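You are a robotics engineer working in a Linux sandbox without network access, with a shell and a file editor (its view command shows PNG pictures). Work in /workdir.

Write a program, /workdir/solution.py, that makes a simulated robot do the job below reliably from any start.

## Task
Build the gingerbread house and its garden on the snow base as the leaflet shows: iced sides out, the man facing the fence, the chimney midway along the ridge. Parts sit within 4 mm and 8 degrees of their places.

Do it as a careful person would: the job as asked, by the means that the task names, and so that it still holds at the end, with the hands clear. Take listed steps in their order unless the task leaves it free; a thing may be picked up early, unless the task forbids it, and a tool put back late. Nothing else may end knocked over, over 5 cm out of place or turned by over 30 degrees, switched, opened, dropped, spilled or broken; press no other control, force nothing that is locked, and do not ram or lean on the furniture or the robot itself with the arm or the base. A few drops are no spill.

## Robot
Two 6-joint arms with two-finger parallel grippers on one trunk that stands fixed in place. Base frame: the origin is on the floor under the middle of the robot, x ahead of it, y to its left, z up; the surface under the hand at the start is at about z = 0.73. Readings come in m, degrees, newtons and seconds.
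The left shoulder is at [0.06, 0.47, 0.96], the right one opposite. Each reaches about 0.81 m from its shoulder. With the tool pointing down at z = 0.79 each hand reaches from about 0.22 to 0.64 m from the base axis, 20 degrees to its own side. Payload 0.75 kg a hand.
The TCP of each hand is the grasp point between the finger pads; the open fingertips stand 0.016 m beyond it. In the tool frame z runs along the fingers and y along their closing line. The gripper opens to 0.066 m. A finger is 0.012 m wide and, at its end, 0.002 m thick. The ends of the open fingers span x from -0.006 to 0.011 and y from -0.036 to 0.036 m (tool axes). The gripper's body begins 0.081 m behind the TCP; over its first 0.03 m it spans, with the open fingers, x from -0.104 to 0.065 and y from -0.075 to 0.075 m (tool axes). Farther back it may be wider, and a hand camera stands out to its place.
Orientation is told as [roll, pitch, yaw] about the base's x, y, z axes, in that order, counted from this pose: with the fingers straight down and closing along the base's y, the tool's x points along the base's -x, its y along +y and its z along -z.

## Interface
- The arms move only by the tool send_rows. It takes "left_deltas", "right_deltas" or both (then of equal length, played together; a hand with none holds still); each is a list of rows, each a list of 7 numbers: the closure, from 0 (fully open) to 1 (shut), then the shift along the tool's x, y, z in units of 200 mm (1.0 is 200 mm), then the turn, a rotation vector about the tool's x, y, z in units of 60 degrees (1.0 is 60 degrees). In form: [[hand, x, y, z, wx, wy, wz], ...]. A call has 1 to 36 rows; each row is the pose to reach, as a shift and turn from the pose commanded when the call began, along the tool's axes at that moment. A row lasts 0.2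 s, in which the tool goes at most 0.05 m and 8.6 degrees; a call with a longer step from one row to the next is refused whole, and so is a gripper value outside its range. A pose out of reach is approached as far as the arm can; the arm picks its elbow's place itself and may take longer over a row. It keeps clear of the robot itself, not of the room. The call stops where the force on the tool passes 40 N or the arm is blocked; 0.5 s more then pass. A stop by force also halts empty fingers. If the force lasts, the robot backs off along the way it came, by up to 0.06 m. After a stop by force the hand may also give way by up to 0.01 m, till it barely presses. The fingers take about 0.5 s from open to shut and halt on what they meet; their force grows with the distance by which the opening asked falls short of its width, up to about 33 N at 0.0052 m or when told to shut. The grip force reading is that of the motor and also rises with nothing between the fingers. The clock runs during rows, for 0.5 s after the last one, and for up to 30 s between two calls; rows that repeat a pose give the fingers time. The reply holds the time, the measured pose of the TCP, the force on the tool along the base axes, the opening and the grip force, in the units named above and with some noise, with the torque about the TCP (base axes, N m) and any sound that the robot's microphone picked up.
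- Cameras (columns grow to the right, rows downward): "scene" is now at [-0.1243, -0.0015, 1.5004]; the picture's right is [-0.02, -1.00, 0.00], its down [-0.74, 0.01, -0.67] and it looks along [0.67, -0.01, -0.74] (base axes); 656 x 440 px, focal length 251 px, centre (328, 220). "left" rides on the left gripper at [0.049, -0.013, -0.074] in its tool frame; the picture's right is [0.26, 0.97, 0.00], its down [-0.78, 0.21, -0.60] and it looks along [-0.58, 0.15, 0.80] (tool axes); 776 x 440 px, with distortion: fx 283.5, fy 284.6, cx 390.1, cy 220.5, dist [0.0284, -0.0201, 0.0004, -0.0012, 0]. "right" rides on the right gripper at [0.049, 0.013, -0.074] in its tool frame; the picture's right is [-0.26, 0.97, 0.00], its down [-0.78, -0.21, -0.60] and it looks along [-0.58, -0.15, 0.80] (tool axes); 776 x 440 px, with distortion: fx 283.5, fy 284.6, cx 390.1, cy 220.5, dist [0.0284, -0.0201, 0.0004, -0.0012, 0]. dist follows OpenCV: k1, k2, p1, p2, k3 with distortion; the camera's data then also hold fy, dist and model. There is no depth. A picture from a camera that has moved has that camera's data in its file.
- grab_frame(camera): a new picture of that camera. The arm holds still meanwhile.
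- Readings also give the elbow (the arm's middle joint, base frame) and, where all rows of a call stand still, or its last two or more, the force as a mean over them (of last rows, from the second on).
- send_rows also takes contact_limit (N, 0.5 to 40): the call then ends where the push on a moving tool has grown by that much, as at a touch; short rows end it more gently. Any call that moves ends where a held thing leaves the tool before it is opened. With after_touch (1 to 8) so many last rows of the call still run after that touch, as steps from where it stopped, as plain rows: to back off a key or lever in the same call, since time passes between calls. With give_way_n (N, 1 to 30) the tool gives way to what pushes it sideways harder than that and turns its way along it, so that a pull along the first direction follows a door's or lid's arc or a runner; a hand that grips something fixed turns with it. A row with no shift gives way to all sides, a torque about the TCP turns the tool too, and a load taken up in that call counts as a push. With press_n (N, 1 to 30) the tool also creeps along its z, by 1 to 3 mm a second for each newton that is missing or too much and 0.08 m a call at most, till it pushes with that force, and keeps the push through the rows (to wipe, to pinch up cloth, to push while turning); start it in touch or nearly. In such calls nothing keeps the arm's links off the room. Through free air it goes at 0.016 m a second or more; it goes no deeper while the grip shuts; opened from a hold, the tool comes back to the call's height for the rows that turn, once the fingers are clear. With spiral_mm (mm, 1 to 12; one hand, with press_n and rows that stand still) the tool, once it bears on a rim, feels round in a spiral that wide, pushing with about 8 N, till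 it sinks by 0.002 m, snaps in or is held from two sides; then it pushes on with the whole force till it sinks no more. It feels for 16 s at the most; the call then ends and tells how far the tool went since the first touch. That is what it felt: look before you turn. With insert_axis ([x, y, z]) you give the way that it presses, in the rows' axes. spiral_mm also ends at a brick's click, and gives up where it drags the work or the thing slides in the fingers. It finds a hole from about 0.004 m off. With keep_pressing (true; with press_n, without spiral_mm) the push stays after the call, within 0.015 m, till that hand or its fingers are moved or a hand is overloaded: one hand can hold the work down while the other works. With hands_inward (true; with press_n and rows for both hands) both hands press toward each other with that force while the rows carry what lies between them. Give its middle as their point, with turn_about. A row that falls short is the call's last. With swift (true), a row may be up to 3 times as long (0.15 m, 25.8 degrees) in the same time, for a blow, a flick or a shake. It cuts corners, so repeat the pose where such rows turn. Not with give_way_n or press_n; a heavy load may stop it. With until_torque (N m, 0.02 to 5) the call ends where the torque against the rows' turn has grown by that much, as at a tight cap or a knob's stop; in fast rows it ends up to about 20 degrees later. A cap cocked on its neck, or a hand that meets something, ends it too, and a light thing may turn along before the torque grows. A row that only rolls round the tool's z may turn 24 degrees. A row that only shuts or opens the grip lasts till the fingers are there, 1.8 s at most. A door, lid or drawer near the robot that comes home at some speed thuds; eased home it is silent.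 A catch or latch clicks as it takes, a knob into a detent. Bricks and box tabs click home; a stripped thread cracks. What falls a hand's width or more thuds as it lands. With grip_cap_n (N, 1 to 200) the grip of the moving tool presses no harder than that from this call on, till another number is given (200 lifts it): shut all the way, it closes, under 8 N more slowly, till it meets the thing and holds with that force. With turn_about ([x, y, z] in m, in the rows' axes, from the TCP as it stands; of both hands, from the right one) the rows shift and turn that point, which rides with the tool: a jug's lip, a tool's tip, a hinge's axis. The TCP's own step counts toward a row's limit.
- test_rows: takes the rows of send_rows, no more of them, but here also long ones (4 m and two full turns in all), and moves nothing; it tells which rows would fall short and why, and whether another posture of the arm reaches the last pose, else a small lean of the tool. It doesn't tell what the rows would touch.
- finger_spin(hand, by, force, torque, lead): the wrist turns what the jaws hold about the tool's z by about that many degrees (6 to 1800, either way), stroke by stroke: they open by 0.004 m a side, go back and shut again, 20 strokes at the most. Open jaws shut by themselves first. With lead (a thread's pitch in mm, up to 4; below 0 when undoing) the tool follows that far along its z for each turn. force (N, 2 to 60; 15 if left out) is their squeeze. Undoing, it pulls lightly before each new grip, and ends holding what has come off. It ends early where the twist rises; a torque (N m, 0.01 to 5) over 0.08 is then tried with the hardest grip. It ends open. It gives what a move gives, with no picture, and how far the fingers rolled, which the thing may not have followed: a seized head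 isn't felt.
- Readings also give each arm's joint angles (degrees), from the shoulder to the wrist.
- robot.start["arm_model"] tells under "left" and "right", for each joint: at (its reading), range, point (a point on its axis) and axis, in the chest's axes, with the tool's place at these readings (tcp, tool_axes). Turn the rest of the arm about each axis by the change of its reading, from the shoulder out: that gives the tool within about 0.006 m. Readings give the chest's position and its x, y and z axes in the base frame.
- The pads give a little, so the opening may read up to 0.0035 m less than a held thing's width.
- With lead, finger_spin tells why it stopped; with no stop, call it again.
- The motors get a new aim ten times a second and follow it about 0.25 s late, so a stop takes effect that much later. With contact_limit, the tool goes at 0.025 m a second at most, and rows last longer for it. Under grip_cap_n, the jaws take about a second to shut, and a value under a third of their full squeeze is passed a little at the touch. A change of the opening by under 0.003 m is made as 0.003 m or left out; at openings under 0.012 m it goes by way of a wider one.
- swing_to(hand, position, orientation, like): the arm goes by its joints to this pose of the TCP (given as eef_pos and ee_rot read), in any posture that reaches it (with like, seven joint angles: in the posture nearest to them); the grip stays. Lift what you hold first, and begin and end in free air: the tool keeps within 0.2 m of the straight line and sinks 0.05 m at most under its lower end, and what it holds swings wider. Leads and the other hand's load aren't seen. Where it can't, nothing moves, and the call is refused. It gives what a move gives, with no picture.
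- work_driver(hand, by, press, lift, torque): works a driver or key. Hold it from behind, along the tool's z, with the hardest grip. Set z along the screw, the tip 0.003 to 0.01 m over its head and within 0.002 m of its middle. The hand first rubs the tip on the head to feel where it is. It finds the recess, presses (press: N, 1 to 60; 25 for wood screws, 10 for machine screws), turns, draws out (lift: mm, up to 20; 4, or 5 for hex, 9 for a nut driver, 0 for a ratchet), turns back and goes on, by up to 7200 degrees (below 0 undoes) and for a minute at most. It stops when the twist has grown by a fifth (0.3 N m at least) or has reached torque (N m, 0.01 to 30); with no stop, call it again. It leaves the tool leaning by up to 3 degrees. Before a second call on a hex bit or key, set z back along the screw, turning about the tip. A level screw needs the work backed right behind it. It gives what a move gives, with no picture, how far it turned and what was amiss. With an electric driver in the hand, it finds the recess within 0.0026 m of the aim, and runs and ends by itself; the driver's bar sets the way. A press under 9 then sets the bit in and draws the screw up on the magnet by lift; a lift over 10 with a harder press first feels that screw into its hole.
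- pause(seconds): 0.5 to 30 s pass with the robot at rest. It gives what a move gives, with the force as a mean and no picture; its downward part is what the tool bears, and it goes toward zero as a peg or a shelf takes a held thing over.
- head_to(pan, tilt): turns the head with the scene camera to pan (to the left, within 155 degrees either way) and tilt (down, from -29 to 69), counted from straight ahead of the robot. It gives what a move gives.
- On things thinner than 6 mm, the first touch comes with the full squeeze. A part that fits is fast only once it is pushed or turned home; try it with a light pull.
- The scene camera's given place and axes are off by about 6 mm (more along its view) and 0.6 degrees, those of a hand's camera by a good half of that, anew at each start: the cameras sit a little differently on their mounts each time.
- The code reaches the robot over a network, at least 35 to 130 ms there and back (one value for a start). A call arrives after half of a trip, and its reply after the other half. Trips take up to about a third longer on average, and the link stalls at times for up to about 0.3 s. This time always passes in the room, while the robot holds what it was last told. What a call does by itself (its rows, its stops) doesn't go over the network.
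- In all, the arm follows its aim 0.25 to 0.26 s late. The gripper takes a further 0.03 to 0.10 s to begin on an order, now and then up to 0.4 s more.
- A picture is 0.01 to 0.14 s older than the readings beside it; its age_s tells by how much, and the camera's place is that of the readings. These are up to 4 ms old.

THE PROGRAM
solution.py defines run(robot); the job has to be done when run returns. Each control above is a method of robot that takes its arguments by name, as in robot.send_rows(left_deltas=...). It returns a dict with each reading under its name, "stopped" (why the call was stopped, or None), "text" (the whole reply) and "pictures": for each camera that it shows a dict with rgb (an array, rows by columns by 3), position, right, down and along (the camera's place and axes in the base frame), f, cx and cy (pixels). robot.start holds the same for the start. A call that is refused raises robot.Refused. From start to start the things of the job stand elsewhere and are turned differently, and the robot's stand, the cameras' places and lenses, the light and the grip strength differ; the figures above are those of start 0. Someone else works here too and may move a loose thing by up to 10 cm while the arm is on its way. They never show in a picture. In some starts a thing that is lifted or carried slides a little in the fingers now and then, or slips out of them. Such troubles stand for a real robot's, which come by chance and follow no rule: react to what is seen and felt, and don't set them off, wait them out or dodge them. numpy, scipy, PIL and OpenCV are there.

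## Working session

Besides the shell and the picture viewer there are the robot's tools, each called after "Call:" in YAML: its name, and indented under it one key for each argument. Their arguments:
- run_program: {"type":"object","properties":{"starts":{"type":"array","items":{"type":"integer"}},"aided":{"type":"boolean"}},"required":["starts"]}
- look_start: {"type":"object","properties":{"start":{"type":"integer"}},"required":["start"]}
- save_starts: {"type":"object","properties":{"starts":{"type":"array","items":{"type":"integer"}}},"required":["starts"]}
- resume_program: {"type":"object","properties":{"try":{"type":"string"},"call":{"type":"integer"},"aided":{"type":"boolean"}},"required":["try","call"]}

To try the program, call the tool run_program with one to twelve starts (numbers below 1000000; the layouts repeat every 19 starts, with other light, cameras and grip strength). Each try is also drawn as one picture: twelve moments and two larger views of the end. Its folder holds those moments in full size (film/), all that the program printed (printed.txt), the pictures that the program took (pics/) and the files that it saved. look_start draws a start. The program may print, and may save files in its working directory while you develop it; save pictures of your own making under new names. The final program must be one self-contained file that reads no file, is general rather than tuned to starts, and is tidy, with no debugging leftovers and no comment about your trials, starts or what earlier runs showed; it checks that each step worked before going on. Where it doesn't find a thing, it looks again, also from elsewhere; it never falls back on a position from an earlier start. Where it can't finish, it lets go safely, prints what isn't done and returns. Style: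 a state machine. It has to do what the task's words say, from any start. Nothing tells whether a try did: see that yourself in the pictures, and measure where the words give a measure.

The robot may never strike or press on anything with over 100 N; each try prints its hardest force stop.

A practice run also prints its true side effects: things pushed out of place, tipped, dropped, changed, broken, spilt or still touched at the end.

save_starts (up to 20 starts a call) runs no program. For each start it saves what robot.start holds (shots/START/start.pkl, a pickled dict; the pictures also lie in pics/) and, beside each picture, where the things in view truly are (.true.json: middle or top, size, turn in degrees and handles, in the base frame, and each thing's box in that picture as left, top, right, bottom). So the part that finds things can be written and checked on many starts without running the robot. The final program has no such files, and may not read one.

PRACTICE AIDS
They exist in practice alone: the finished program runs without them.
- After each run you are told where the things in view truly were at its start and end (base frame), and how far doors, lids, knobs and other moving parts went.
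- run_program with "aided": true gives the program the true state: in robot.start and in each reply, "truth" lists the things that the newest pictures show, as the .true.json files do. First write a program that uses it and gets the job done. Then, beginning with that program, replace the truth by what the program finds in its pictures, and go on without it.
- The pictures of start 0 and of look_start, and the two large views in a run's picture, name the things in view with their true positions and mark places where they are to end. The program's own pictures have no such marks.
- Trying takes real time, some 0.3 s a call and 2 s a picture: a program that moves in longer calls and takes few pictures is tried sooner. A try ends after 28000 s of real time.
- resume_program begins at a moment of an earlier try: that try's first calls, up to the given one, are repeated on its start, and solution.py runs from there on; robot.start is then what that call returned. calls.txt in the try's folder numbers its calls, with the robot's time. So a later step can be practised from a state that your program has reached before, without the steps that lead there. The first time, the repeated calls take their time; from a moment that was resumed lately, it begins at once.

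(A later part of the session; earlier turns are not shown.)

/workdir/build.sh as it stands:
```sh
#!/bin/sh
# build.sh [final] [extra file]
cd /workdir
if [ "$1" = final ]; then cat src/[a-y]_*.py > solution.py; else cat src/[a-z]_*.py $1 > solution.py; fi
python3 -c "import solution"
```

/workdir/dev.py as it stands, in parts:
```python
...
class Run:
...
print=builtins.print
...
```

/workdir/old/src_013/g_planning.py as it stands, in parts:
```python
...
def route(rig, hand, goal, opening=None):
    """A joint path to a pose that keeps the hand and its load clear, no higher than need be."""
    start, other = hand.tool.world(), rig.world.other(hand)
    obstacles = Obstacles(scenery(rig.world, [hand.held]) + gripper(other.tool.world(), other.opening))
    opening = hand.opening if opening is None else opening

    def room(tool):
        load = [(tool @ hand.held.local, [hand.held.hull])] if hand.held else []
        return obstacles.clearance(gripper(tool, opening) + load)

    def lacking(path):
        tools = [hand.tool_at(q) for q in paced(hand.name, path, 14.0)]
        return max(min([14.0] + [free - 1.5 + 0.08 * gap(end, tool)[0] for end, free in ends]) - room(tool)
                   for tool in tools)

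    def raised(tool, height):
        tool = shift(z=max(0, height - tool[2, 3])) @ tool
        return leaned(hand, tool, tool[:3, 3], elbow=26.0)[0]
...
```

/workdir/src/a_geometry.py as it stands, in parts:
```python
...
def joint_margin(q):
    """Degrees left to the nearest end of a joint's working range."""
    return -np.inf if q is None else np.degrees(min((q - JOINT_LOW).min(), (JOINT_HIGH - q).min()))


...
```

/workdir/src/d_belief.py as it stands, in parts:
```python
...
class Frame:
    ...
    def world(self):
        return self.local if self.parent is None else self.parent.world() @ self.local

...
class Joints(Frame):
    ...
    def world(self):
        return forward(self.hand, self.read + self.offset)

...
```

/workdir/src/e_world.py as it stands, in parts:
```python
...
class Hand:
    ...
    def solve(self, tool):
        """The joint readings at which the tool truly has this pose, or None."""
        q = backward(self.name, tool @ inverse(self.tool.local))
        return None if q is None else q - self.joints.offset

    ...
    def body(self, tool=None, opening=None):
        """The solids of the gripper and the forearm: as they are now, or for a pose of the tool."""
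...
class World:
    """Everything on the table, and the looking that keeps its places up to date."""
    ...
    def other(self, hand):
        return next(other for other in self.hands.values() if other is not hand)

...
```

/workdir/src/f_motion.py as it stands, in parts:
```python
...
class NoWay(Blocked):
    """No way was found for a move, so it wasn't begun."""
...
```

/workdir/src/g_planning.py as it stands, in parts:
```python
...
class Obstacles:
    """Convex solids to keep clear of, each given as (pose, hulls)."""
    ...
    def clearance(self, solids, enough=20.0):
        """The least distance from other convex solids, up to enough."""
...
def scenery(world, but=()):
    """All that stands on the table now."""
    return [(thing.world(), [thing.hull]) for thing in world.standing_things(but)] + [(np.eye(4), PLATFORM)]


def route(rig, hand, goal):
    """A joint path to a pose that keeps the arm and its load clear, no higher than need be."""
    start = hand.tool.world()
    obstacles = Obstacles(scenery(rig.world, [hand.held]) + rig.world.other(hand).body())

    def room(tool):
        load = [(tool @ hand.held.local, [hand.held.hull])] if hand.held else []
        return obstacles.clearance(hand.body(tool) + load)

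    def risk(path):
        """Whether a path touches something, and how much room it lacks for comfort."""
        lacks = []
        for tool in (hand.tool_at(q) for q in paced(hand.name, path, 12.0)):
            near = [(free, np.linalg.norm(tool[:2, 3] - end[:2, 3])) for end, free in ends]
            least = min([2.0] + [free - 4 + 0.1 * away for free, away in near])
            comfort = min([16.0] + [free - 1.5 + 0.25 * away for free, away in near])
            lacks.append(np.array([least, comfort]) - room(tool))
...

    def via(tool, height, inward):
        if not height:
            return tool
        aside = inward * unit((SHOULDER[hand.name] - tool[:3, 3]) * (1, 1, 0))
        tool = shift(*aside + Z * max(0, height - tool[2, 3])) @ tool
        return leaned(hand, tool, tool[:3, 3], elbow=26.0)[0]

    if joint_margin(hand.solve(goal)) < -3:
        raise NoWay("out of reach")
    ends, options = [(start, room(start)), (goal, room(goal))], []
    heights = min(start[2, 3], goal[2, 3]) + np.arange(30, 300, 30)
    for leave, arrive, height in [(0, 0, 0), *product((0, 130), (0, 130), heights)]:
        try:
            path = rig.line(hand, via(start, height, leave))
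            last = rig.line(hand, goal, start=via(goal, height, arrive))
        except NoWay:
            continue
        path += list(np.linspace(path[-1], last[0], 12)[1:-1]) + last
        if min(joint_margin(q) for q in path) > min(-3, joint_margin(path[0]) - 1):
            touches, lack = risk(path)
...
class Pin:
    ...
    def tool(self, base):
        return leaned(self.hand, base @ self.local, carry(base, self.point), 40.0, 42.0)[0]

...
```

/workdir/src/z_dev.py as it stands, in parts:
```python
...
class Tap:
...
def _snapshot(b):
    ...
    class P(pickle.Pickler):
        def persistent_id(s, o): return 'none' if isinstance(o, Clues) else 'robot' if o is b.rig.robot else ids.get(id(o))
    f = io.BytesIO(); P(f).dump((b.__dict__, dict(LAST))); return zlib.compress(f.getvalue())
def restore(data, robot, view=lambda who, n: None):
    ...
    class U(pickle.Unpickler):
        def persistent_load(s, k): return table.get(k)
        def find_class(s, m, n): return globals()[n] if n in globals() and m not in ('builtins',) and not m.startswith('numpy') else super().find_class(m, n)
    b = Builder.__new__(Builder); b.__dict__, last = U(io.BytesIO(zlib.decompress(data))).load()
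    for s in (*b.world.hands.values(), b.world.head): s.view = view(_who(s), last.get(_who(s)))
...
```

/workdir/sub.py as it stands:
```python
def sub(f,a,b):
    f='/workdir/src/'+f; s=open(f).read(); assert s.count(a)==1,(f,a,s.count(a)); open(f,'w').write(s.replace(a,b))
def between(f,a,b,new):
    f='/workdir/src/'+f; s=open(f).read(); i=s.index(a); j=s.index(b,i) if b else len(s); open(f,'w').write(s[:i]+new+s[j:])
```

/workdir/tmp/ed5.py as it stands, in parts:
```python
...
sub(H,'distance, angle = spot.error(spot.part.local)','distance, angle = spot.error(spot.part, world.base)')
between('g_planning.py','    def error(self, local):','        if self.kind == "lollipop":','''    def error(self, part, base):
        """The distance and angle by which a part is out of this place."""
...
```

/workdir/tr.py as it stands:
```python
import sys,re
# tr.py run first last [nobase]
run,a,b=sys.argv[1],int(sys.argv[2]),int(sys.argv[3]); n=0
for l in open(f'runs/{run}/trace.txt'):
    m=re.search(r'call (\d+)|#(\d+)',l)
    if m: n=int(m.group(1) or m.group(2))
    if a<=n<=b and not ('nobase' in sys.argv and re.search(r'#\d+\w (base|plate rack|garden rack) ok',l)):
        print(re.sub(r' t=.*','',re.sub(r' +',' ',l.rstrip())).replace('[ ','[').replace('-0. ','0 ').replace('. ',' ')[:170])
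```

Call:
run_program:
  starts: [0,1,2,4,7,8,13,17]
  aided: true

```text
start 0: the program ran to its end; ended at 41 s after 19 calls; force stops 0; side effects: none; picture: runs/016_start0/film.png
truly, at the start (base frame, m): snow base middle [0.443, 0.009, 0.746], turned 50.0 degrees; gingerbread side wall middle [0.357, 0.335, 0.776], turned -90.0 degrees; gingerbread side wall middle [0.409, 0.335, 0.776], turned -90.0 degrees; gingerbread front gable middle [0.617, 0.335, 0.797], turned -90.0 degrees; gingerbread back gable middle [0.565, 0.335, 0.797], turned -90.0 degrees; gingerbread roof panel middle [0.461, 0.335, 0.784], turned -90.0 degrees; gingerbread roof panel middle [0.513, 0.335, 0.784], turned -90.0 degrees; gingerbread chimney middle [0.567, -0.325, 0.773], turned -89.0 degrees; forked tree half middle [0.432, -0.235, 0.771], turned -90.0 degrees; pointed tree half middle [0.497, -0.235, 0.774], turned -90.0 degrees; forked tree half middle [0.432, -0.325, 0.771], turned -90.0 degrees; pointed tree half middle [0.497, -0.325, 0.774], turned -90.0 degrees; gingerbread fence middle [0.367, -0.231, 0.76], turned -90.0 degrees; gingerbread fence middle [0.367, -0.329, 0.76], turned -90.0 degrees; gingerbread man middle [0.562, -0.223, 0.771], turned -90.0 degrees; red lollipop middle [0.603, -0.312, 0.754], turned -153.0 degrees
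truly, at the end (base frame, m): snow base middle [0.443, 0.009, 0.746], turned 50.0 degrees; gingerbread side wall middle [0.357, 0.335, 0.776], turned -90.0 degrees; gingerbread side wall middle [0.409, 0.335, 0.776], turned -90.0 degrees; gingerbread front gable middle [0.617, 0.335, 0.797], turned -90.0 degrees; gingerbread back gable middle [0.565, 0.335, 0.797], turned -90.0 degrees; gingerbread roof panel middle [0.461, 0.335, 0.784], turned -90.0 degrees; gingerbread roof panel middle [0.513, 0.335, 0.784], turned -90.0 degrees; gingerbread chimney middle [0.567, -0.325, 0.773], turned -89.0 degrees; forked tree half middle [0.432, -0.235, 0.771], turned -90.0 degrees; pointed tree half middle [0.497, -0.235, 0.774], turned -90.0 degrees; forked tree half middle [0.432, -0.325, 0.771], turned -90.0 degrees; pointed tree half middle [0.497, -0.325, 0.774], turned -90.0 degrees; gingerbread fence middle [0.367, -0.231, 0.76], turned -90.0 degrees; gingerbread fence middle [0.367, -0.329, 0.76], turned -90.0 degrees; gingerbread man middle [0.562, -0.223, 0.771], turned -90.0 degrees; red lollipop middle [0.603, -0.312, 0.754], turned -153.0 degrees
NOTES 
  File "solution.py", line 2435, in _snapshot
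    f = io.BytesIO(); P(f).dump((b.__dict__, dict(LAST))); return zlib.compress(f.getvalue())
                      ~~~~~~~~~^^^^^^^^^^^^^^^^^^^^^^^^^^
_pickle.PicklingError: Can't pickle <class '<run_path>.World'>: import of module '<run_path>' failed

OFF ['left wall', 'right wall', 'back gable', 'front gabl', 'left roof ', 'right roof', 'chimney', 'left forke', 'right fork', 'left point', 'right poin', 'man', 'left fence', 'right fenc'] calls 19 t 40.9 real 41 cpu 6

start 1: the program ran to its end; ended at 42 s after 19 calls; force stops 0; side effects: none; picture: runs/016_start1/film.png
truly, at the start (base frame, m): snow base middle [0.52, 0.006, 0.746], turned -64.0 degrees; gingerbread side wall middle [0.407, 0.335, 0.776], turned -90.0 degrees; gingerbread side wall middle [0.459, 0.335, 0.776], turned -90.0 degrees; gingerbread front gable middle [0.667, 0.335, 0.797], turned -90.0 degrees; gingerbread back gable middle [0.615, 0.335, 0.797], turned -90.0 degrees; gingerbread roof panel middle [0.511, 0.335, 0.784], turned -90.0 degrees; gingerbread roof panel middle [0.563, 0.335, 0.784], turned -90.0 degrees; gingerbread chimney middle [0.617, -0.325, 0.773], turned -90.0 degrees; forked tree half middle [0.482, -0.235, 0.771], turned -90.0 degrees; pointed tree half middle [0.547, -0.235, 0.774], turned -90.0 degrees; forked tree half middle [0.482, -0.325, 0.771], turned -90.0 degrees; pointed tree half middle [0.547, -0.325, 0.774], turned -90.0 degrees; gingerbread fence middle [0.417, -0.231, 0.76], turned -90.0 degrees; gingerbread fence middle [0.417, -0.329, 0.76], turned -90.0 degrees; gingerbread man middle [0.612, -0.223, 0.771], turned -90.0 degrees; red lollipop middle [0.689, -0.209, 0.741], turned 91.0 degrees
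truly, at the end (base frame, m): snow base middle [0.52, 0.006, 0.746], turned -64.0 degrees; gingerbread side wall middle [0.407, 0.335, 0.776], turned -90.0 degrees; gingerbread side wall middle [0.459, 0.335, 0.776], turned -90.0 degrees; gingerbread front gable middle [0.667, 0.335, 0.797], turned -90.0 degrees; gingerbread back gable middle [0.615, 0.335, 0.797], turned -90.0 degrees; gingerbread roof panel middle [0.511, 0.335, 0.784], turned -90.0 degrees; gingerbread roof panel middle [0.563, 0.335, 0.784], turned -90.0 degrees; gingerbread chimney middle [0.617, -0.325, 0.773], turned -90.0 degrees; forked tree half middle [0.482, -0.235, 0.771], turned -90.0 degrees; pointed tree half middle [0.547, -0.235, 0.774], turned -90.0 degrees; forked tree half middle [0.482, -0.325, 0.771], turned -90.0 degrees; pointed tree half middle [0.547, -0.325, 0.774], turned -90.0 degrees; gingerbread fence middle [0.417, -0.231, 0.76], turned -90.0 degrees; gingerbread fence middle [0.417, -0.329, 0.76], turned -90.0 degrees; gingerbread man middle [0.612, -0.223, 0.771], turned -90.0 degrees; red lollipop middle [0.687, -0.339, 0.741], turned 99.0 degrees
NOTES 
  File "solution.py", line 2435, in _snapshot
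    f = io.BytesIO(); P(f).dump((b.__dict__, dict(LAST))); return zlib.compress(f.getvalue())
                      ~~~~~~~~~^^^^^^^^^^^^^^^^^^^^^^^^^^
_pickle.PicklingError: Can't pickle <class '<run_path>.World'>: import of module '<run_path>' failed

OFF ['left wall', 'right wall', 'back gable', 'front gabl', 'left roof ', 'right roof', 'chimney', 'left forke', 'right fork', 'left point', 'right poin', 'right loll', 'man', 'left fence', 'right fenc'] calls 19 t 41.8 real 46 cpu 6

start 2: the program ran to its end; ended at 43 s after 19 calls; force stops 0; side effects: none; picture: runs/016_start2/film.png
truly, at the start (base frame, m): snow base middle [0.449, -0.002, 0.746], turned -117.0 degrees; gingerbread side wall middle [0.357, 0.335, 0.776], turned -90.0 degrees; gingerbread side wall middle [0.409, 0.335, 0.776], turned -90.0 degrees; gingerbread front gable middle [0.617, 0.335, 0.797], turned -90.0 degrees; gingerbread back gable middle [0.565, 0.335, 0.797], turned -90.0 degrees; gingerbread roof panel middle [0.461, 0.335, 0.784], turned -90.0 degrees; gingerbread roof panel middle [0.513, 0.335, 0.784], turned -90.0 degrees; gingerbread chimney middle [0.567, -0.325, 0.773], turned -90.0 degrees; forked tree half middle [0.432, -0.235, 0.771], turned -90.0 degrees; pointed tree half middle [0.497, -0.235, 0.774], turned -90.0 degrees; forked tree half middle [0.432, -0.325, 0.771], turned -90.0 degrees; pointed tree half middle [0.497, -0.325, 0.774], turned -90.0 degrees; gingerbread fence middle [0.367, -0.231, 0.76], turned -90.0 degrees; gingerbread fence middle [0.367, -0.329, 0.76], turned -90.0 degrees; gingerbread man middle [0.562, -0.223, 0.771], turned -90.0 degrees; red lollipop middle [0.629, -0.315, 0.772], turned -90.0 degrees
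truly, at the end (base frame, m): snow base middle [0.449, -0.002, 0.746], turned -117.0 degrees; gingerbread side wall middle [0.357, 0.335, 0.776], turned -90.0 degrees; gingerbread side wall middle [0.409, 0.335, 0.776], turned -90.0 degrees; gingerbread front gable middle [0.617, 0.335, 0.797], turned -90.0 degrees; gingerbread back gable middle [0.565, 0.335, 0.797], turned -90.0 degrees; gingerbread roof panel middle [0.461, 0.335, 0.784], turned -90.0 degrees; gingerbread roof panel middle [0.513, 0.335, 0.784], turned -90.0 degrees; gingerbread chimney middle [0.567, -0.325, 0.773], turned -90.0 degrees; forked tree half middle [0.432, -0.235, 0.771], turned -90.0 degrees; pointed tree half middle [0.497, -0.235, 0.774], turned -90.0 degrees; forked tree half middle [0.432, -0.325, 0.771], turned -90.0 degrees; pointed tree half middle [0.497, -0.325, 0.774], turned -90.0 degrees; gingerbread fence middle [0.367, -0.231, 0.76], turned -90.0 degrees; gingerbread fence middle [0.367, -0.329, 0.76], turned -90.0 degrees; gingerbread man middle [0.562, -0.223, 0.771], turned -90.0 degrees; red lollipop middle [0.629, -0.315, 0.772], turned -90.0 degrees
NOTES 
  File "solution.py", line 2435, in _snapshot
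    f = io.BytesIO(); P(f).dump((b.__dict__, dict(LAST))); return zlib.compress(f.getvalue())
                      ~~~~~~~~~^^^^^^^^^^^^^^^^^^^^^^^^^^
_pickle.PicklingError: Can't pickle <class '<run_path>.World'>: import of module '<run_path>' failed

OFF ['left wall', 'right wall', 'back gable', 'front gabl', 'left roof ', 'right roof', 'chimney', 'left forke', 'right fork', 'left point', 'right poin', 'man', 'left fence', 'right fenc'] calls 19 t 42.6 real 46 cpu 6

start 4: the program ran to its end; ended at 44 s after 19 calls; force stops 0; side effects: none; picture: runs/016_start4/film.png
truly, at the start (base frame, m): snow base middle [0.471, 0.028, 0.746], turned -131.0 degrees; gingerbread side wall middle [0.407, 0.335, 0.776], turned -90.0 degrees; gingerbread side wall middle [0.459, 0.335, 0.776], turned -90.0 degrees; gingerbread front gable middle [0.667, 0.335, 0.797], turned -90.0 degrees; gingerbread back gable middle [0.615, 0.335, 0.797], turned -90.0 degrees; gingerbread roof panel middle [0.511, 0.335, 0.784], turned -90.0 degrees; gingerbread roof panel middle [0.563, 0.335, 0.784], turned -90.0 degrees; gingerbread chimney middle [0.617, -0.325, 0.773], turned -90.0 degrees; forked tree half middle [0.482, -0.235, 0.771], turned -90.0 degrees; pointed tree half middle [0.547, -0.235, 0.774], turned -90.0 degrees; forked tree half middle [0.482, -0.325, 0.771], turned -90.0 degrees; pointed tree half middle [0.547, -0.325, 0.774], turned -90.0 degrees; gingerbread fence middle [0.417, -0.231, 0.76], turned -90.0 degrees; gingerbread fence middle [0.417, -0.329, 0.76], turned -90.0 degrees; gingerbread man middle [0.612, -0.223, 0.771], turned -90.0 degrees; red lollipop middle [0.679, -0.315, 0.772], turned -90.0 degrees
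truly, at the end (base frame, m): snow base middle [0.471, 0.028, 0.746], turned -131.0 degrees; gingerbread side wall middle [0.407, 0.335, 0.776], turned -90.0 degrees; gingerbread side wall middle [0.459, 0.335, 0.776], turned -90.0 degrees; gingerbread front gable middle [0.667, 0.335, 0.797], turned -90.0 degrees; gingerbread back gable middle [0.615, 0.335, 0.797], turned -90.0 degrees; gingerbread roof panel middle [0.511, 0.335, 0.784], turned -90.0 degrees; gingerbread roof panel middle [0.563, 0.335, 0.784], turned -90.0 degrees; gingerbread chimney middle [0.617, -0.325, 0.773], turned -90.0 degrees; forked tree half middle [0.482, -0.235, 0.771], turned -90.0 degrees; pointed tree half middle [0.547, -0.235, 0.774], turned -90.0 degrees; forked tree half middle [0.482, -0.325, 0.771], turned -90.0 degrees; pointed tree half middle [0.547, -0.325, 0.774], turned -90.0 degrees; gingerbread fence middle [0.417, -0.231, 0.76], turned -90.0 degrees; gingerbread fence middle [0.417, -0.329, 0.76], turned -90.0 degrees; gingerbread man middle [0.612, -0.223, 0.771], turned -90.0 degrees; red lollipop middle [0.679, -0.315, 0.772], turned -90.0 degrees
NOTES 
  File "solution.py", line 2435, in _snapshot
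    f = io.BytesIO(); P(f).dump((b.__dict__, dict(LAST))); return zlib.compress(f.getvalue())
                      ~~~~~~~~~^^^^^^^^^^^^^^^^^^^^^^^^^^
_pickle.PicklingError: Can't pickle <class '<run_path>.World'>: import of module '<run_path>' failed

OFF ['left wall', 'right wall', 'back gable', 'front gabl', 'left roof ', 'right roof', 'chimney', 'left forke', 'right fork', 'left point', 'right poin', 'man', 'left fence', 'right fenc'] calls 19 t 43.5 real 44 cpu 6

start 7: the program ran to its end; ended at 41 s after 19 calls; force stops 0; side effects: none; picture: runs/016_start7/film.png
truly, at the start (base frame, m): snow base middle [0.4, 0.073, 0.746], turned -50.0 degrees; gingerbread side wall middle [0.257, 0.335, 0.776], turned -90.0 degrees; gingerbread side wall middle [0.309, 0.335, 0.776], turned -90.0 degrees; gingerbread front gable middle [0.517, 0.335, 0.797], turned -90.0 degrees; gingerbread back gable middle [0.465, 0.335, 0.797], turned -90.0 degrees; gingerbread roof panel middle [0.361, 0.335, 0.784], turned -90.0 degrees; gingerbread roof panel middle [0.413, 0.335, 0.784], turned -90.0 degrees; gingerbread chimney middle [0.467, -0.325, 0.773], turned -90.0 degrees; forked tree half middle [0.332, -0.235, 0.771], turned -90.0 degrees; pointed tree half middle [0.397, -0.235, 0.774], turned -90.0 degrees; forked tree half middle [0.332, -0.325, 0.771], turned -90.0 degrees; pointed tree half middle [0.397, -0.325, 0.774], turned -90.0 degrees; gingerbread fence middle [0.267, -0.231, 0.76], turned -90.0 degrees; gingerbread fence middle [0.267, -0.329, 0.76], turned -90.0 degrees; gingerbread man middle [0.462, -0.223, 0.771], turned -90.0 degrees; red lollipop middle [0.529, -0.315, 0.772], turned -90.0 degrees
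truly, at the end (base frame, m): snow base middle [0.4, 0.073, 0.746], turned -50.0 degrees; gingerbread side wall middle [0.257, 0.335, 0.776], turned -90.0 degrees; gingerbread side wall middle [0.309, 0.335, 0.776], turned -90.0 degrees; gingerbread front gable middle [0.517, 0.335, 0.797], turned -90.0 degrees; gingerbread back gable middle [0.465, 0.335, 0.797], turned -90.0 degrees; gingerbread roof panel middle [0.361, 0.335, 0.784], turned -90.0 degrees; gingerbread roof panel middle [0.413, 0.335, 0.784], turned -90.0 degrees; gingerbread chimney middle [0.467, -0.325, 0.773], turned -90.0 degrees; forked tree half middle [0.332, -0.235, 0.771], turned -90.0 degrees; pointed tree half middle [0.397, -0.235, 0.774], turned -90.0 degrees; forked tree half middle [0.332, -0.325, 0.771], turned -90.0 degrees; pointed tree half middle [0.397, -0.325, 0.774], turned -90.0 degrees; gingerbread fence middle [0.267, -0.231, 0.76], turned -90.0 degrees; gingerbread fence middle [0.267, -0.329, 0.76], turned -90.0 degrees; gingerbread man middle [0.462, -0.223, 0.771], turned -90.0 degrees; red lollipop middle [0.529, -0.315, 0.772], turned -90.0 degrees
NOTES 
  File "solution.py", line 2435, in _snapshot
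    f = io.BytesIO(); P(f).dump((b.__dict__, dict(LAST))); return zlib.compress(f.getvalue())
                      ~~~~~~~~~^^^^^^^^^^^^^^^^^^^^^^^^^^
_pickle.PicklingError: Can't pickle <class '<run_path>.World'>: import of module '<run_path>' failed

OFF ['left wall', 'right wall', 'back gable', 'front gabl', 'left roof ', 'right roof', 'chimney', 'left forke', 'right fork', 'left point', 'right poin', 'man', 'left fence', 'right fenc'] calls 19 t 41.2 real 45 cpu 6

start 8: the program ran to its end; ended at 41 s after 19 calls; force stops 0; side effects: none; picture: runs/016_start8/film.png
truly, at the start (base frame, m): snow base middle [0.489, 0.014, 0.746], turned -22.0 degrees; gingerbread side wall middle [0.357, 0.335, 0.776], turned -90.0 degrees; gingerbread side wall middle [0.409, 0.335, 0.776], turned -90.0 degrees; gingerbread front gable middle [0.617, 0.335, 0.797], turned -90.0 degrees; gingerbread back gable middle [0.565, 0.335, 0.797], turned -90.0 degrees; gingerbread roof panel middle [0.461, 0.335, 0.784], turned -90.0 degrees; gingerbread roof panel middle [0.513, 0.335, 0.784], turned -90.0 degrees; gingerbread chimney middle [0.567, -0.325, 0.773], turned -90.0 degrees; forked tree half middle [0.432, -0.235, 0.771], turned -90.0 degrees; pointed tree half middle [0.497, -0.235, 0.774], turned -90.0 degrees; forked tree half middle [0.432, -0.325, 0.771], turned -90.0 degrees; pointed tree half middle [0.497, -0.325, 0.774], turned -90.0 degrees; gingerbread fence middle [0.367, -0.231, 0.76], turned -90.0 degrees; gingerbread fence middle [0.367, -0.329, 0.76], turned -90.0 degrees; gingerbread man middle [0.562, -0.223, 0.771], turned -90.0 degrees; red lollipop middle [0.629, -0.315, 0.772], turned -90.0 degrees
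truly, at the end (base frame, m): snow base middle [0.489, 0.014, 0.746], turned -22.0 degrees; gingerbread side wall middle [0.357, 0.335, 0.776], turned -90.0 degrees; gingerbread side wall middle [0.409, 0.335, 0.776], turned -90.0 degrees; gingerbread front gable middle [0.617, 0.335, 0.797], turned -90.0 degrees; gingerbread back gable middle [0.565, 0.335, 0.797], turned -90.0 degrees; gingerbread roof panel middle [0.461, 0.335, 0.784], turned -90.0 degrees; gingerbread roof panel middle [0.513, 0.335, 0.784], turned -90.0 degrees; gingerbread chimney middle [0.567, -0.325, 0.773], turned -90.0 degrees; forked tree half middle [0.432, -0.235, 0.771], turned -90.0 degrees; pointed tree half middle [0.497, -0.235, 0.774], turned -90.0 degrees; forked tree half middle [0.432, -0.325, 0.771], turned -90.0 degrees; pointed tree half middle [0.497, -0.325, 0.774], turned -90.0 degrees; gingerbread fence middle [0.367, -0.231, 0.76], turned -90.0 degrees; gingerbread fence middle [0.367, -0.329, 0.76], turned -90.0 degrees; gingerbread man middle [0.562, -0.223, 0.771], turned -90.0 degrees; red lollipop middle [0.629, -0.315, 0.772], turned -90.0 degrees
NOTES 
  File "solution.py", line 2435, in _snapshot
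    f = io.BytesIO(); P(f).dump((b.__dict__, dict(LAST))); return zlib.compress(f.getvalue())
                      ~~~~~~~~~^^^^^^^^^^^^^^^^^^^^^^^^^^
_pickle.PicklingError: Can't pickle <class '<run_path>.World'>: import of module '<run_path>' failed

OFF ['left wall', 'right wall', 'back gable', 'front gabl', 'left roof ', 'right roof', 'chimney', 'left forke', 'right fork', 'left point', 'right poin', 'man', 'left fence', 'right fenc'] calls 19 t 40.7 real 45 cpu 6

start 13: the program ran to its end; ended at 41 s after 19 calls; force stops 0; side effects: none; picture: runs/016_start13/film.png
truly, at the start (base frame, m): snow base middle [0.366, -0.037, 0.746], turned 178.0 degrees; gingerbread side wall middle [0.307, 0.335, 0.776], turned -90.0 degrees; gingerbread side wall middle [0.359, 0.335, 0.776], turned -90.0 degrees; gingerbread front gable middle [0.567, 0.335, 0.797], turned -90.0 degrees; gingerbread back gable middle [0.515, 0.335, 0.797], turned -90.0 degrees; gingerbread roof panel middle [0.411, 0.335, 0.784], turned -90.0 degrees; gingerbread roof panel middle [0.463, 0.335, 0.784], turned -90.0 degrees; gingerbread chimney middle [0.517, -0.325, 0.773], turned -90.0 degrees; forked tree half middle [0.382, -0.235, 0.771], turned -90.0 degrees; pointed tree half middle [0.447, -0.235, 0.774], turned -90.0 degrees; forked tree half middle [0.382, -0.325, 0.771], turned -90.0 degrees; pointed tree half middle [0.447, -0.325, 0.774], turned -90.0 degrees; gingerbread fence middle [0.317, -0.231, 0.76], turned -90.0 degrees; gingerbread fence middle [0.317, -0.329, 0.76], turned -90.0 degrees; gingerbread man middle [0.512, -0.223, 0.771], turned -90.0 degrees; red lollipop middle [0.594, -0.324, 0.772], turned 41.0 degrees
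truly, at the end (base frame, m): snow base middle [0.366, -0.037, 0.746], turned 178.0 degrees; gingerbread side wall middle [0.307, 0.335, 0.776], turned -90.0 degrees; gingerbread side wall middle [0.359, 0.335, 0.776], turned -90.0 degrees; gingerbread front gable middle [0.567, 0.335, 0.797], turned -90.0 degrees; gingerbread back gable middle [0.515, 0.335, 0.797], turned -90.0 degrees; gingerbread roof panel middle [0.411, 0.335, 0.784], turned -90.0 degrees; gingerbread roof panel middle [0.463, 0.335, 0.784], turned -90.0 degrees; gingerbread chimney middle [0.517, -0.325, 0.773], turned -90.0 degrees; forked tree half middle [0.382, -0.235, 0.771], turned -90.0 degrees; pointed tree half middle [0.447, -0.235, 0.774], turned -90.0 degrees; forked tree half middle [0.382, -0.325, 0.771], turned -90.0 degrees; pointed tree half middle [0.447, -0.325, 0.774], turned -90.0 degrees; gingerbread fence middle [0.317, -0.231, 0.76], turned -90.0 degrees; gingerbread fence middle [0.317, -0.329, 0.76], turned -90.0 degrees; gingerbread man middle [0.512, -0.223, 0.771], turned -90.0 degrees; red lollipop middle [0.594, -0.324, 0.772], turned 41.0 degrees
NOTES 
  File "solution.py", line 2435, in _snapshot
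    f = io.BytesIO(); P(f).dump((b.__dict__, dict(LAST))); return zlib.compress(f.getvalue())
                      ~~~~~~~~~^^^^^^^^^^^^^^^^^^^^^^^^^^
_pickle.PicklingError: Can't pickle <class '<run_path>.World'>: import of module '<run_path>' failed

OFF ['left wall', 'right wall', 'back gable', 'front gabl', 'left roof ', 'right roof', 'chimney', 'left forke', 'right fork', 'left point', 'right poin', 'man', 'left fence', 'right fenc'] calls 19 t 40.5 real 44 cpu 6

start 17: the program ran to its end; ended at 40 s after 19 calls; force stops 0; side effects: none; picture: runs/016_start17/film.png
truly, at the start (base frame, m): snow base middle [0.42, -0.001, 0.746], turned -113.0 degrees; gingerbread side wall middle [0.307, 0.335, 0.776], turned -90.0 degrees; gingerbread side wall middle [0.359, 0.335, 0.776], turned -90.0 degrees; gingerbread front gable middle [0.567, 0.335, 0.797], turned -90.0 degrees; gingerbread back gable middle [0.515, 0.335, 0.797], turned -90.0 degrees; gingerbread roof panel middle [0.411, 0.335, 0.784], turned -90.0 degrees; gingerbread roof panel middle [0.463, 0.335, 0.784], turned -90.0 degrees; gingerbread chimney middle [0.517, -0.325, 0.773], turned -90.0 degrees; forked tree half middle [0.382, -0.235, 0.771], turned -90.0 degrees; pointed tree half middle [0.447, -0.235, 0.774], turned -90.0 degrees; forked tree half middle [0.382, -0.325, 0.771], turned -90.0 degrees; pointed tree half middle [0.447, -0.325, 0.774], turned -90.0 degrees; gingerbread fence middle [0.317, -0.231, 0.76], turned -90.0 degrees; gingerbread fence middle [0.317, -0.329, 0.76], turned -90.0 degrees; gingerbread man middle [0.512, -0.223, 0.771], turned -90.0 degrees; red lollipop middle [0.593, -0.341, 0.741], turned 118.0 degrees
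truly, at the end (base frame, m): snow base middle [0.42, -0.001, 0.746], turned -113.0 degrees; gingerbread side wall middle [0.307, 0.335, 0.776], turned -90.0 degrees; gingerbread side wall middle [0.359, 0.335, 0.776], turned -90.0 degrees; gingerbread front gable middle [0.567, 0.335, 0.797], turned -90.0 degrees; gingerbread back gable middle [0.515, 0.335, 0.797], turned -90.0 degrees; gingerbread roof panel middle [0.411, 0.335, 0.784], turned -90.0 degrees; gingerbread roof panel middle [0.463, 0.335, 0.784], turned -90.0 degrees; gingerbread chimney middle [0.517, -0.325, 0.773], turned -90.0 degrees; forked tree half middle [0.382, -0.235, 0.771], turned -90.0 degrees; pointed tree half middle [0.447, -0.235, 0.774], turned -90.0 degrees; forked tree half middle [0.382, -0.325, 0.771], turned -90.0 degrees; pointed tree half middle [0.447, -0.325, 0.774], turned -90.0 degrees; gingerbread fence middle [0.317, -0.231, 0.76], turned -90.0 degrees; gingerbread fence middle [0.317, -0.329, 0.76], turned -90.0 degrees; gingerbread man middle [0.512, -0.223, 0.771], turned -90.0 degrees; red lollipop middle [0.595, -0.21, 0.741], turned 112.0 degrees
NOTES 
  File "solution.py", line 2435, in _snapshot
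    f = io.BytesIO(); P(f).dump((b.__dict__, dict(LAST))); return zlib.compress(f.getvalue())
                      ~~~~~~~~~^^^^^^^^^^^^^^^^^^^^^^^^^^
_pickle.PicklingError: Can't pickle <class '<run_path>.World'>: import of module '<run_path>' failed

OFF ['left wall', 'right wall', 'back gable', 'front gabl', 'left roof ', 'right roof', 'chimney', 'left forke', 'right fork', 'left point', 'right poin', 'man', 'left fence', 'right fenc'] calls 19 t 40.2 real 41 cpu 6
```

```bash
cd /workdir && python3 - <<'EOF'
from sub import *
Z='z_dev.py'
sub(Z,'''def persistent_id(s, o): return 'none' if''','''def persistent_id(s, o): return 'c:' + o.__name__ if isinstance(o, type) and o.__module__ == World.__module__ and o.__name__ in globals() else 'none' if''')
sub(Z,'''def persistent_load(s, k): return table.get(k)
        def find_class(s, m, n): return globals()[n] if n in globals() and m not in ('builtins',) and not m.startswith('numpy') else super().find_class(m, n)
''','''def persistent_load(s, k): return globals()[k[2:]] if k[:2] == 'c:' else table.get(k)
''')
EOF
echo "MAX_CALLS = 85" > tmp/x.py; ./build.sh tmp/x.py; rm -rf runs/016_*
```

```text
(no output)
```

Call:
run_program:
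  starts: [2]
  aided: true

```text
start 2: the program ran to its end; ended at 146 s after 88 calls; force stops 0; side effects: house wall is still touched; picture: runs/017_start2/film.png
truly, at the start (base frame, m): snow base middle [0.449, -0.002, 0.746], turned -117.0 degrees; gingerbread side wall middle [0.357, 0.335, 0.776], turned -90.0 degrees; gingerbread side wall middle [0.409, 0.335, 0.776], turned -90.0 degrees; gingerbread front gable middle [0.617, 0.335, 0.797], turned -90.0 degrees; gingerbread back gable middle [0.565, 0.335, 0.797], turned -90.0 degrees; gingerbread roof panel middle [0.461, 0.335, 0.784], turned -90.0 degrees; gingerbread roof panel middle [0.513, 0.335, 0.784], turned -90.0 degrees; gingerbread chimney middle [0.567, -0.325, 0.773], turned -90.0 degrees; forked tree half middle [0.432, -0.235, 0.771], turned -90.0 degrees; pointed tree half middle [0.497, -0.235, 0.774], turned -90.0 degrees; forked tree half middle [0.432, -0.325, 0.771], turned -90.0 degrees; pointed tree half middle [0.497, -0.325, 0.774], turned -90.0 degrees; gingerbread fence middle [0.367, -0.231, 0.76], turned -90.0 degrees; gingerbread fence middle [0.367, -0.329, 0.76], turned -90.0 degrees; gingerbread man middle [0.562, -0.223, 0.771], turned -90.0 degrees; red lollipop middle [0.629, -0.315, 0.772], turned -90.0 degrees
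truly, at the end (base frame, m): snow base middle [0.425, 0.105, 0.746], turned -92.0 degrees; gingerbread side wall middle [0.46, 0.062, 0.808], turned -2.0 degrees; gingerbread side wall middle [0.462, 0.149, 0.782], turned 178.0 degrees; gingerbread front gable middle [0.617, 0.335, 0.797], turned -90.0 degrees; gingerbread back gable middle [0.565, 0.335, 0.797], turned -90.0 degrees; gingerbread roof panel middle [0.461, 0.335, 0.784], turned -90.0 degrees; gingerbread roof panel middle [0.513, 0.335, 0.784], turned -90.0 degrees; gingerbread chimney middle [0.567, -0.325, 0.773], turned -90.0 degrees; forked tree half middle [0.432, -0.235, 0.771], turned -90.0 degrees; pointed tree half middle [0.497, -0.235, 0.774], turned -90.0 degrees; forked tree half middle [0.432, -0.325, 0.771], turned -90.0 degrees; pointed tree half middle [0.497, -0.325, 0.774], turned -90.0 degrees; gingerbread fence middle [0.367, -0.231, 0.76], turned -90.0 degrees; gingerbread fence middle [0.367, -0.329, 0.76], turned -90.0 degrees; gingerbread man middle [0.562, -0.223, 0.771], turned -90.0 degrees; red lollipop middle [0.629, -0.25, 0.772], turned -90.0 degrees
NOTES 80 the arm fell short; 87 not done: right wall; 87 not done: back gable; 87 not done: front gable; 87 not done: left roof panel; 87 not done: right roof panel; 87 not done: chimney; 87 not done: left forked tree half; 87 not done: right forked tree half; 87 not done: left pointed tree half; 87 not done: right pointed tree half; 87 not done: left lollipop; 87 not done: right lollipop; 87 not done: man; 87 not done: left fence; 87 not done: right fence
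OFF ['right wall', 'back gable', 'front gabl', 'left roof ', 'right roof', 'chimney', 'left forke', 'right fork', 'left point', 'right poin', 'man', 'left fence', 'right fenc'] calls 88 t 145.1 real 181 cpu 16
```

```bash
cd /workdir && python3 tr.py 017_start2 0 90 | cut -c1-150 | head -90; python3 - <<'EOF'
from dev import *
r=Run('017_start2'); print(r.calls[79][2]['text'][:500])
EOF
```

```text
SURVEY [None] call 0
 mat ok | #4s e27 q0.89 s48 z1.4 d21.8/0.8
 plate rack ok | #4s e15 q0.80 s18 z1.5 d4.2/0.1
 garden rack ok | #4s e28 q0.95 s32 z2.0 d3.1/0.5
 block ok | #4s e4 q0.63 s7 z1.3 d3.8/0.1
 base ok | #4s e29 q0.83 s58 z1.4 d2.0/0.1
TAKE_BEARINGS [None] call 4
 plate rack ok | #6l e18 q0.69 s84 z2.0 d24.7/4.4
 base ok | #8l e48 q0.89 s170 z2.7 d3.9/1.9
 base ok | #10l e50 q0.85 s199 z1.0 d1.0/0.4
 garden rack ok | #13r e28 q0.74 s132 z2.3 d6.7/3.8
 base ok | #15r e59 q0.95 s185 z2.5 d6.0/0.5
 base ok | #17r e56 q0.91 s178 z1.3 d0.9/0.3
 base [452.4 -4.1 753.8 -0.2 0 -116.5] [([0.449, -0.002, 0.746], -117.0)]
CHOOSE [None] call 18
SLIDE_BASE [left wall] call 18
 base ok | #20l e43 q0.81 s137 z0.6 d0.6/0.2
 base ok | #22l e46 q0.83 s128 z1.5 d0.6/0.1
 base ok | #26r e59 q0.95 s164 z2.0 d2.4/0.8
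 base ok | #28r e56 q0.91 s145 z1.6 d0.8/0.3
 base ok | #33l e40 q0.79 s138 z0.5 d6.6/1.6 | #34r e50 q0.90 s153 z1.4 d6.5/1.6
 base [427.2 102.5 752.8 0.1 0 -91.6] [([0.425, 0.105, 0.746], -92.0)]
CHOOSE [left wall] call 36
 grasp left [-3.7 60 0 90 0 0 ] 0.0 final [409.8 329.8 775.4]
APPROACH [left wall] call 36
 plate rack ok | #39l e20 q0.69 s67 z2.3 d3.7/0.4
 wall ok | #39l e25 q0.81 s37 z1.8 d0.9/1.2
 plate rack ok | #41l e34 q0.82 s53 z2.6 d0.6/0.6
 wall ok | #41l e32 q0.85 s49 z1.4 d0.2/0.5
GRIP [left wall] call 41
 wall ok | #47l e32 q0.90 s40 z0.7 d0.9/0.8
 held [-0.4 -0.1 -0.2 0.4 -0.5 0 ] 5.7
STEER [left wall] call 47
BRING [left wall] call 47
POST [left wall] call 49
 base ok | #52l e48 q0.89 s116 z0.7 d0.4/0.2 | #53r e58 q0.98 s133 z2.0 d1.7/0.8
 wall ok | #52l e37 q0.99 s35 z2.9 d0.3/1.1 | #53r e39 q0.99 s41 z1.3 d0.2/1.0
 held [-0.5 0 -0.1 -0.1 0.4 -0.1] 5.7
ALIGN [left wall] call 53
 base ok | #55l e50 q0.87 s115 z0.9 d0.2/0.1 | #56r e62 q0.96 s134 z0.3 d0.1/0.0
 wall ok | #55l e39 q0.96 s42 z1.0 d0.1/0.2 | #56r e40 q0.97 s43 z1.1 d0.3/0.2
 seat #57 [-0.3 14.4 1.4 -0.3 0 0.2] [-4.1, 3.3, 0.5]
 seat #58 [-1.6 14 -0.5 0.2 0.1 0 ] [3.6, -3.2, -1.0]
 seat #59 [-0.8 11.4 0.4 0.2 0 -0.1] [4.4, -4.3, -2.3]
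 held [-0.4 0.1 0.2 -0.3 0.4 -0.2] 5.7
INSERT [left wall] call 59
 seat #59 [-0.8 11.4 0.4 0.2 0 -0.1] [4.4, -4.3, -2.3]
 seat #60 [0.2 3.1 -0.1 -0.2 -0.1 0.1] [-0.7, 0.8, 1.1]
 seat #61 [0.2 0.7 -0.4 -0.1 -0.1 0 ] [0.2, 0.3, 5.0]
 seat #62 [-0.4 0.4 -0.5 -0.2 -0.1 -0.2] [-0.2, 0.3, 10.2]
 base ok | #63l e52 q0.90 s111 z0.6 d0.4/0.0 | #64r e62 q0.98 s129 z0.3 d0.2/0.1
 wall ok | #63l e35 q0.98 s31 z0.9 d0.2/0.0 | #64r e40 q0.99 s41 z1.3 d0.3/0.2
 seat #64 [-0.5 0.4 -0.6 -0.3 0 -0.2]
 held [-0.5 0 0 -0.2 0.4 -0.2] 5.7
RELEASE [left wall] call 64
INSPECT [left wall] call 66
 base ok | #67l e49 q0.89 s109 z1.3 d0.5/0.1 | #68r e61 q0.96 s128 z0.5 d0.2/0.0
 wall ok | #67l e32 q0.90 s51 z3.2 d0.5/0.7 | #68r e38 q0.98 s43 z0.9 d0.7/0.7
 RESULT left wall True jams 1 [0.5 0.6] [0.2 0.5 -0.1] true [-0.3 0.4 0.5 0 0 ]
CHOOSE [left wall] call 68
 grasp left [2.3 60.3 0 -5.4 124.7 -124.7] 0.0 final [359.6 331.1 775.5]
APPROACH [right wall] call 68
 plate rack ok | #71l e27 q0.67 s124 z0.6 d0.8/0.2
 wall ok | #71l e20 q0.79 s40 z1.0 d0.7/1.0
 plate rack ok | #73l e23 q0.61 s116 z0.7 d0.4/0.0
 wall ok | #73l e27 q0.80 s47 z0.7 d0.2/0.3
GRIP [right wall] call 73
 wall ok | #78l e28 q0.88 s37 z0.9 d0.6/1.2
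 held [-1.1 0.2 -0.5 -1.1 0.3 0.3] 5.7
STEER [right wall] call 78
BRING [right wall] call 78
blocked: the arm fell short
BACK_OFF [right wall] call 80
STEER [right wall] call 82
BRING [right wall] call 82
POST [right wall] call 84
 base ok | #86l e50 q0.94 s92 z0.7 d0.6/0.1 | #87r e43 q0.80 s179 z2.0 d1.5/0.3
 wall ok | #86l e35 q0.94 s42 z2.4 d0.7/0.7 | #87r e40 q0.92 s53 z1.5 d0.7/0.3
 held [-0.9 0 0.1 -0.5 0.4 0 ] 5.7
not done: right wall
not done: back gable
not done: front gable
not done: left roof panel
not done: right roof panel
not done: chimney
not done: left forked tree half
not done: right forked tree half
not done: left pointed tree half
not done: right pointed tree half
not done: left lollipop
t: 135.9
left_eef_pos: [0.466, 0.0744, 0.9043]
left_ee_rot: [5.7, -6.5, -10.8]
left_contact_force: [-5.1, 5.6, -0.8]
left_ft_torque: [-0.08, 0.03, -0.01]
left_opening: 0.0057
left_gripper_force: 21.4
left_joint angles: [47.2, 47.1, 0.0, 46.5, -8.4, 84.7, 37.3]
left_elbow: [0.2371, 0.279, 1.1201]
left hand out of reach, approached as far as the arm can: row 18 (row 18: the arm would meet the other arm; short by 0.013 m and 5.0 degrees)
right_eef_pos: [0.4092, -0.0076, 0.8975]
right_ee_rot: [3.8, 
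```

```bash
cd /workdir && python3 - <<'EOF'
from sub import *
G='g_planning.py'
sub(G,'''    start = hand.tool.world()
    obstacles = Obstacles(scenery(rig.world, [hand.held]) + rig.world.other(hand).body())

    def room(tool):
        load = [(tool @ hand.held.local, [hand.held.hull])] if hand.held else []
        return obstacles.clearance(hand.body(tool) + load)
''','''    start, other = hand.tool.world(), rig.world.other(hand)
    things, other_arm = Obstacles(scenery(rig.world, [hand.held])), Obstacles(other.body())
    berth = 8 if other.held else 20

    def room(tool):
        solids = hand.body(tool) + ([(tool @ hand.held.local, [hand.held.hull])] if hand.held else [])
        return min(things.clearance(solids), other_arm.clearance(solids, 20 + berth) - berth)
''')
sub(G,'''    if joint_margin(hand.solve(goal)) < -3:
        raise NoWay("out of reach")
''','''    if joint_margin(hand.solve(goal)) < -3:
        raise NoWay("out of reach")
    if not other.held and other_arm.clearance(hand.body(goal), berth) < berth:
        raise NoWay("the other arm is in the way")
''')
EOF
./build.sh; python3 exp/dry.py 0 -117; python3 exp/dry.py -100 -50
```

```text
NOTES 
OFF [] calls 533 t 674.0999999999997 real 19 cpu 20
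NOTES 
OFF [] calls 533 t 668.1 real 21 cpu 22
```

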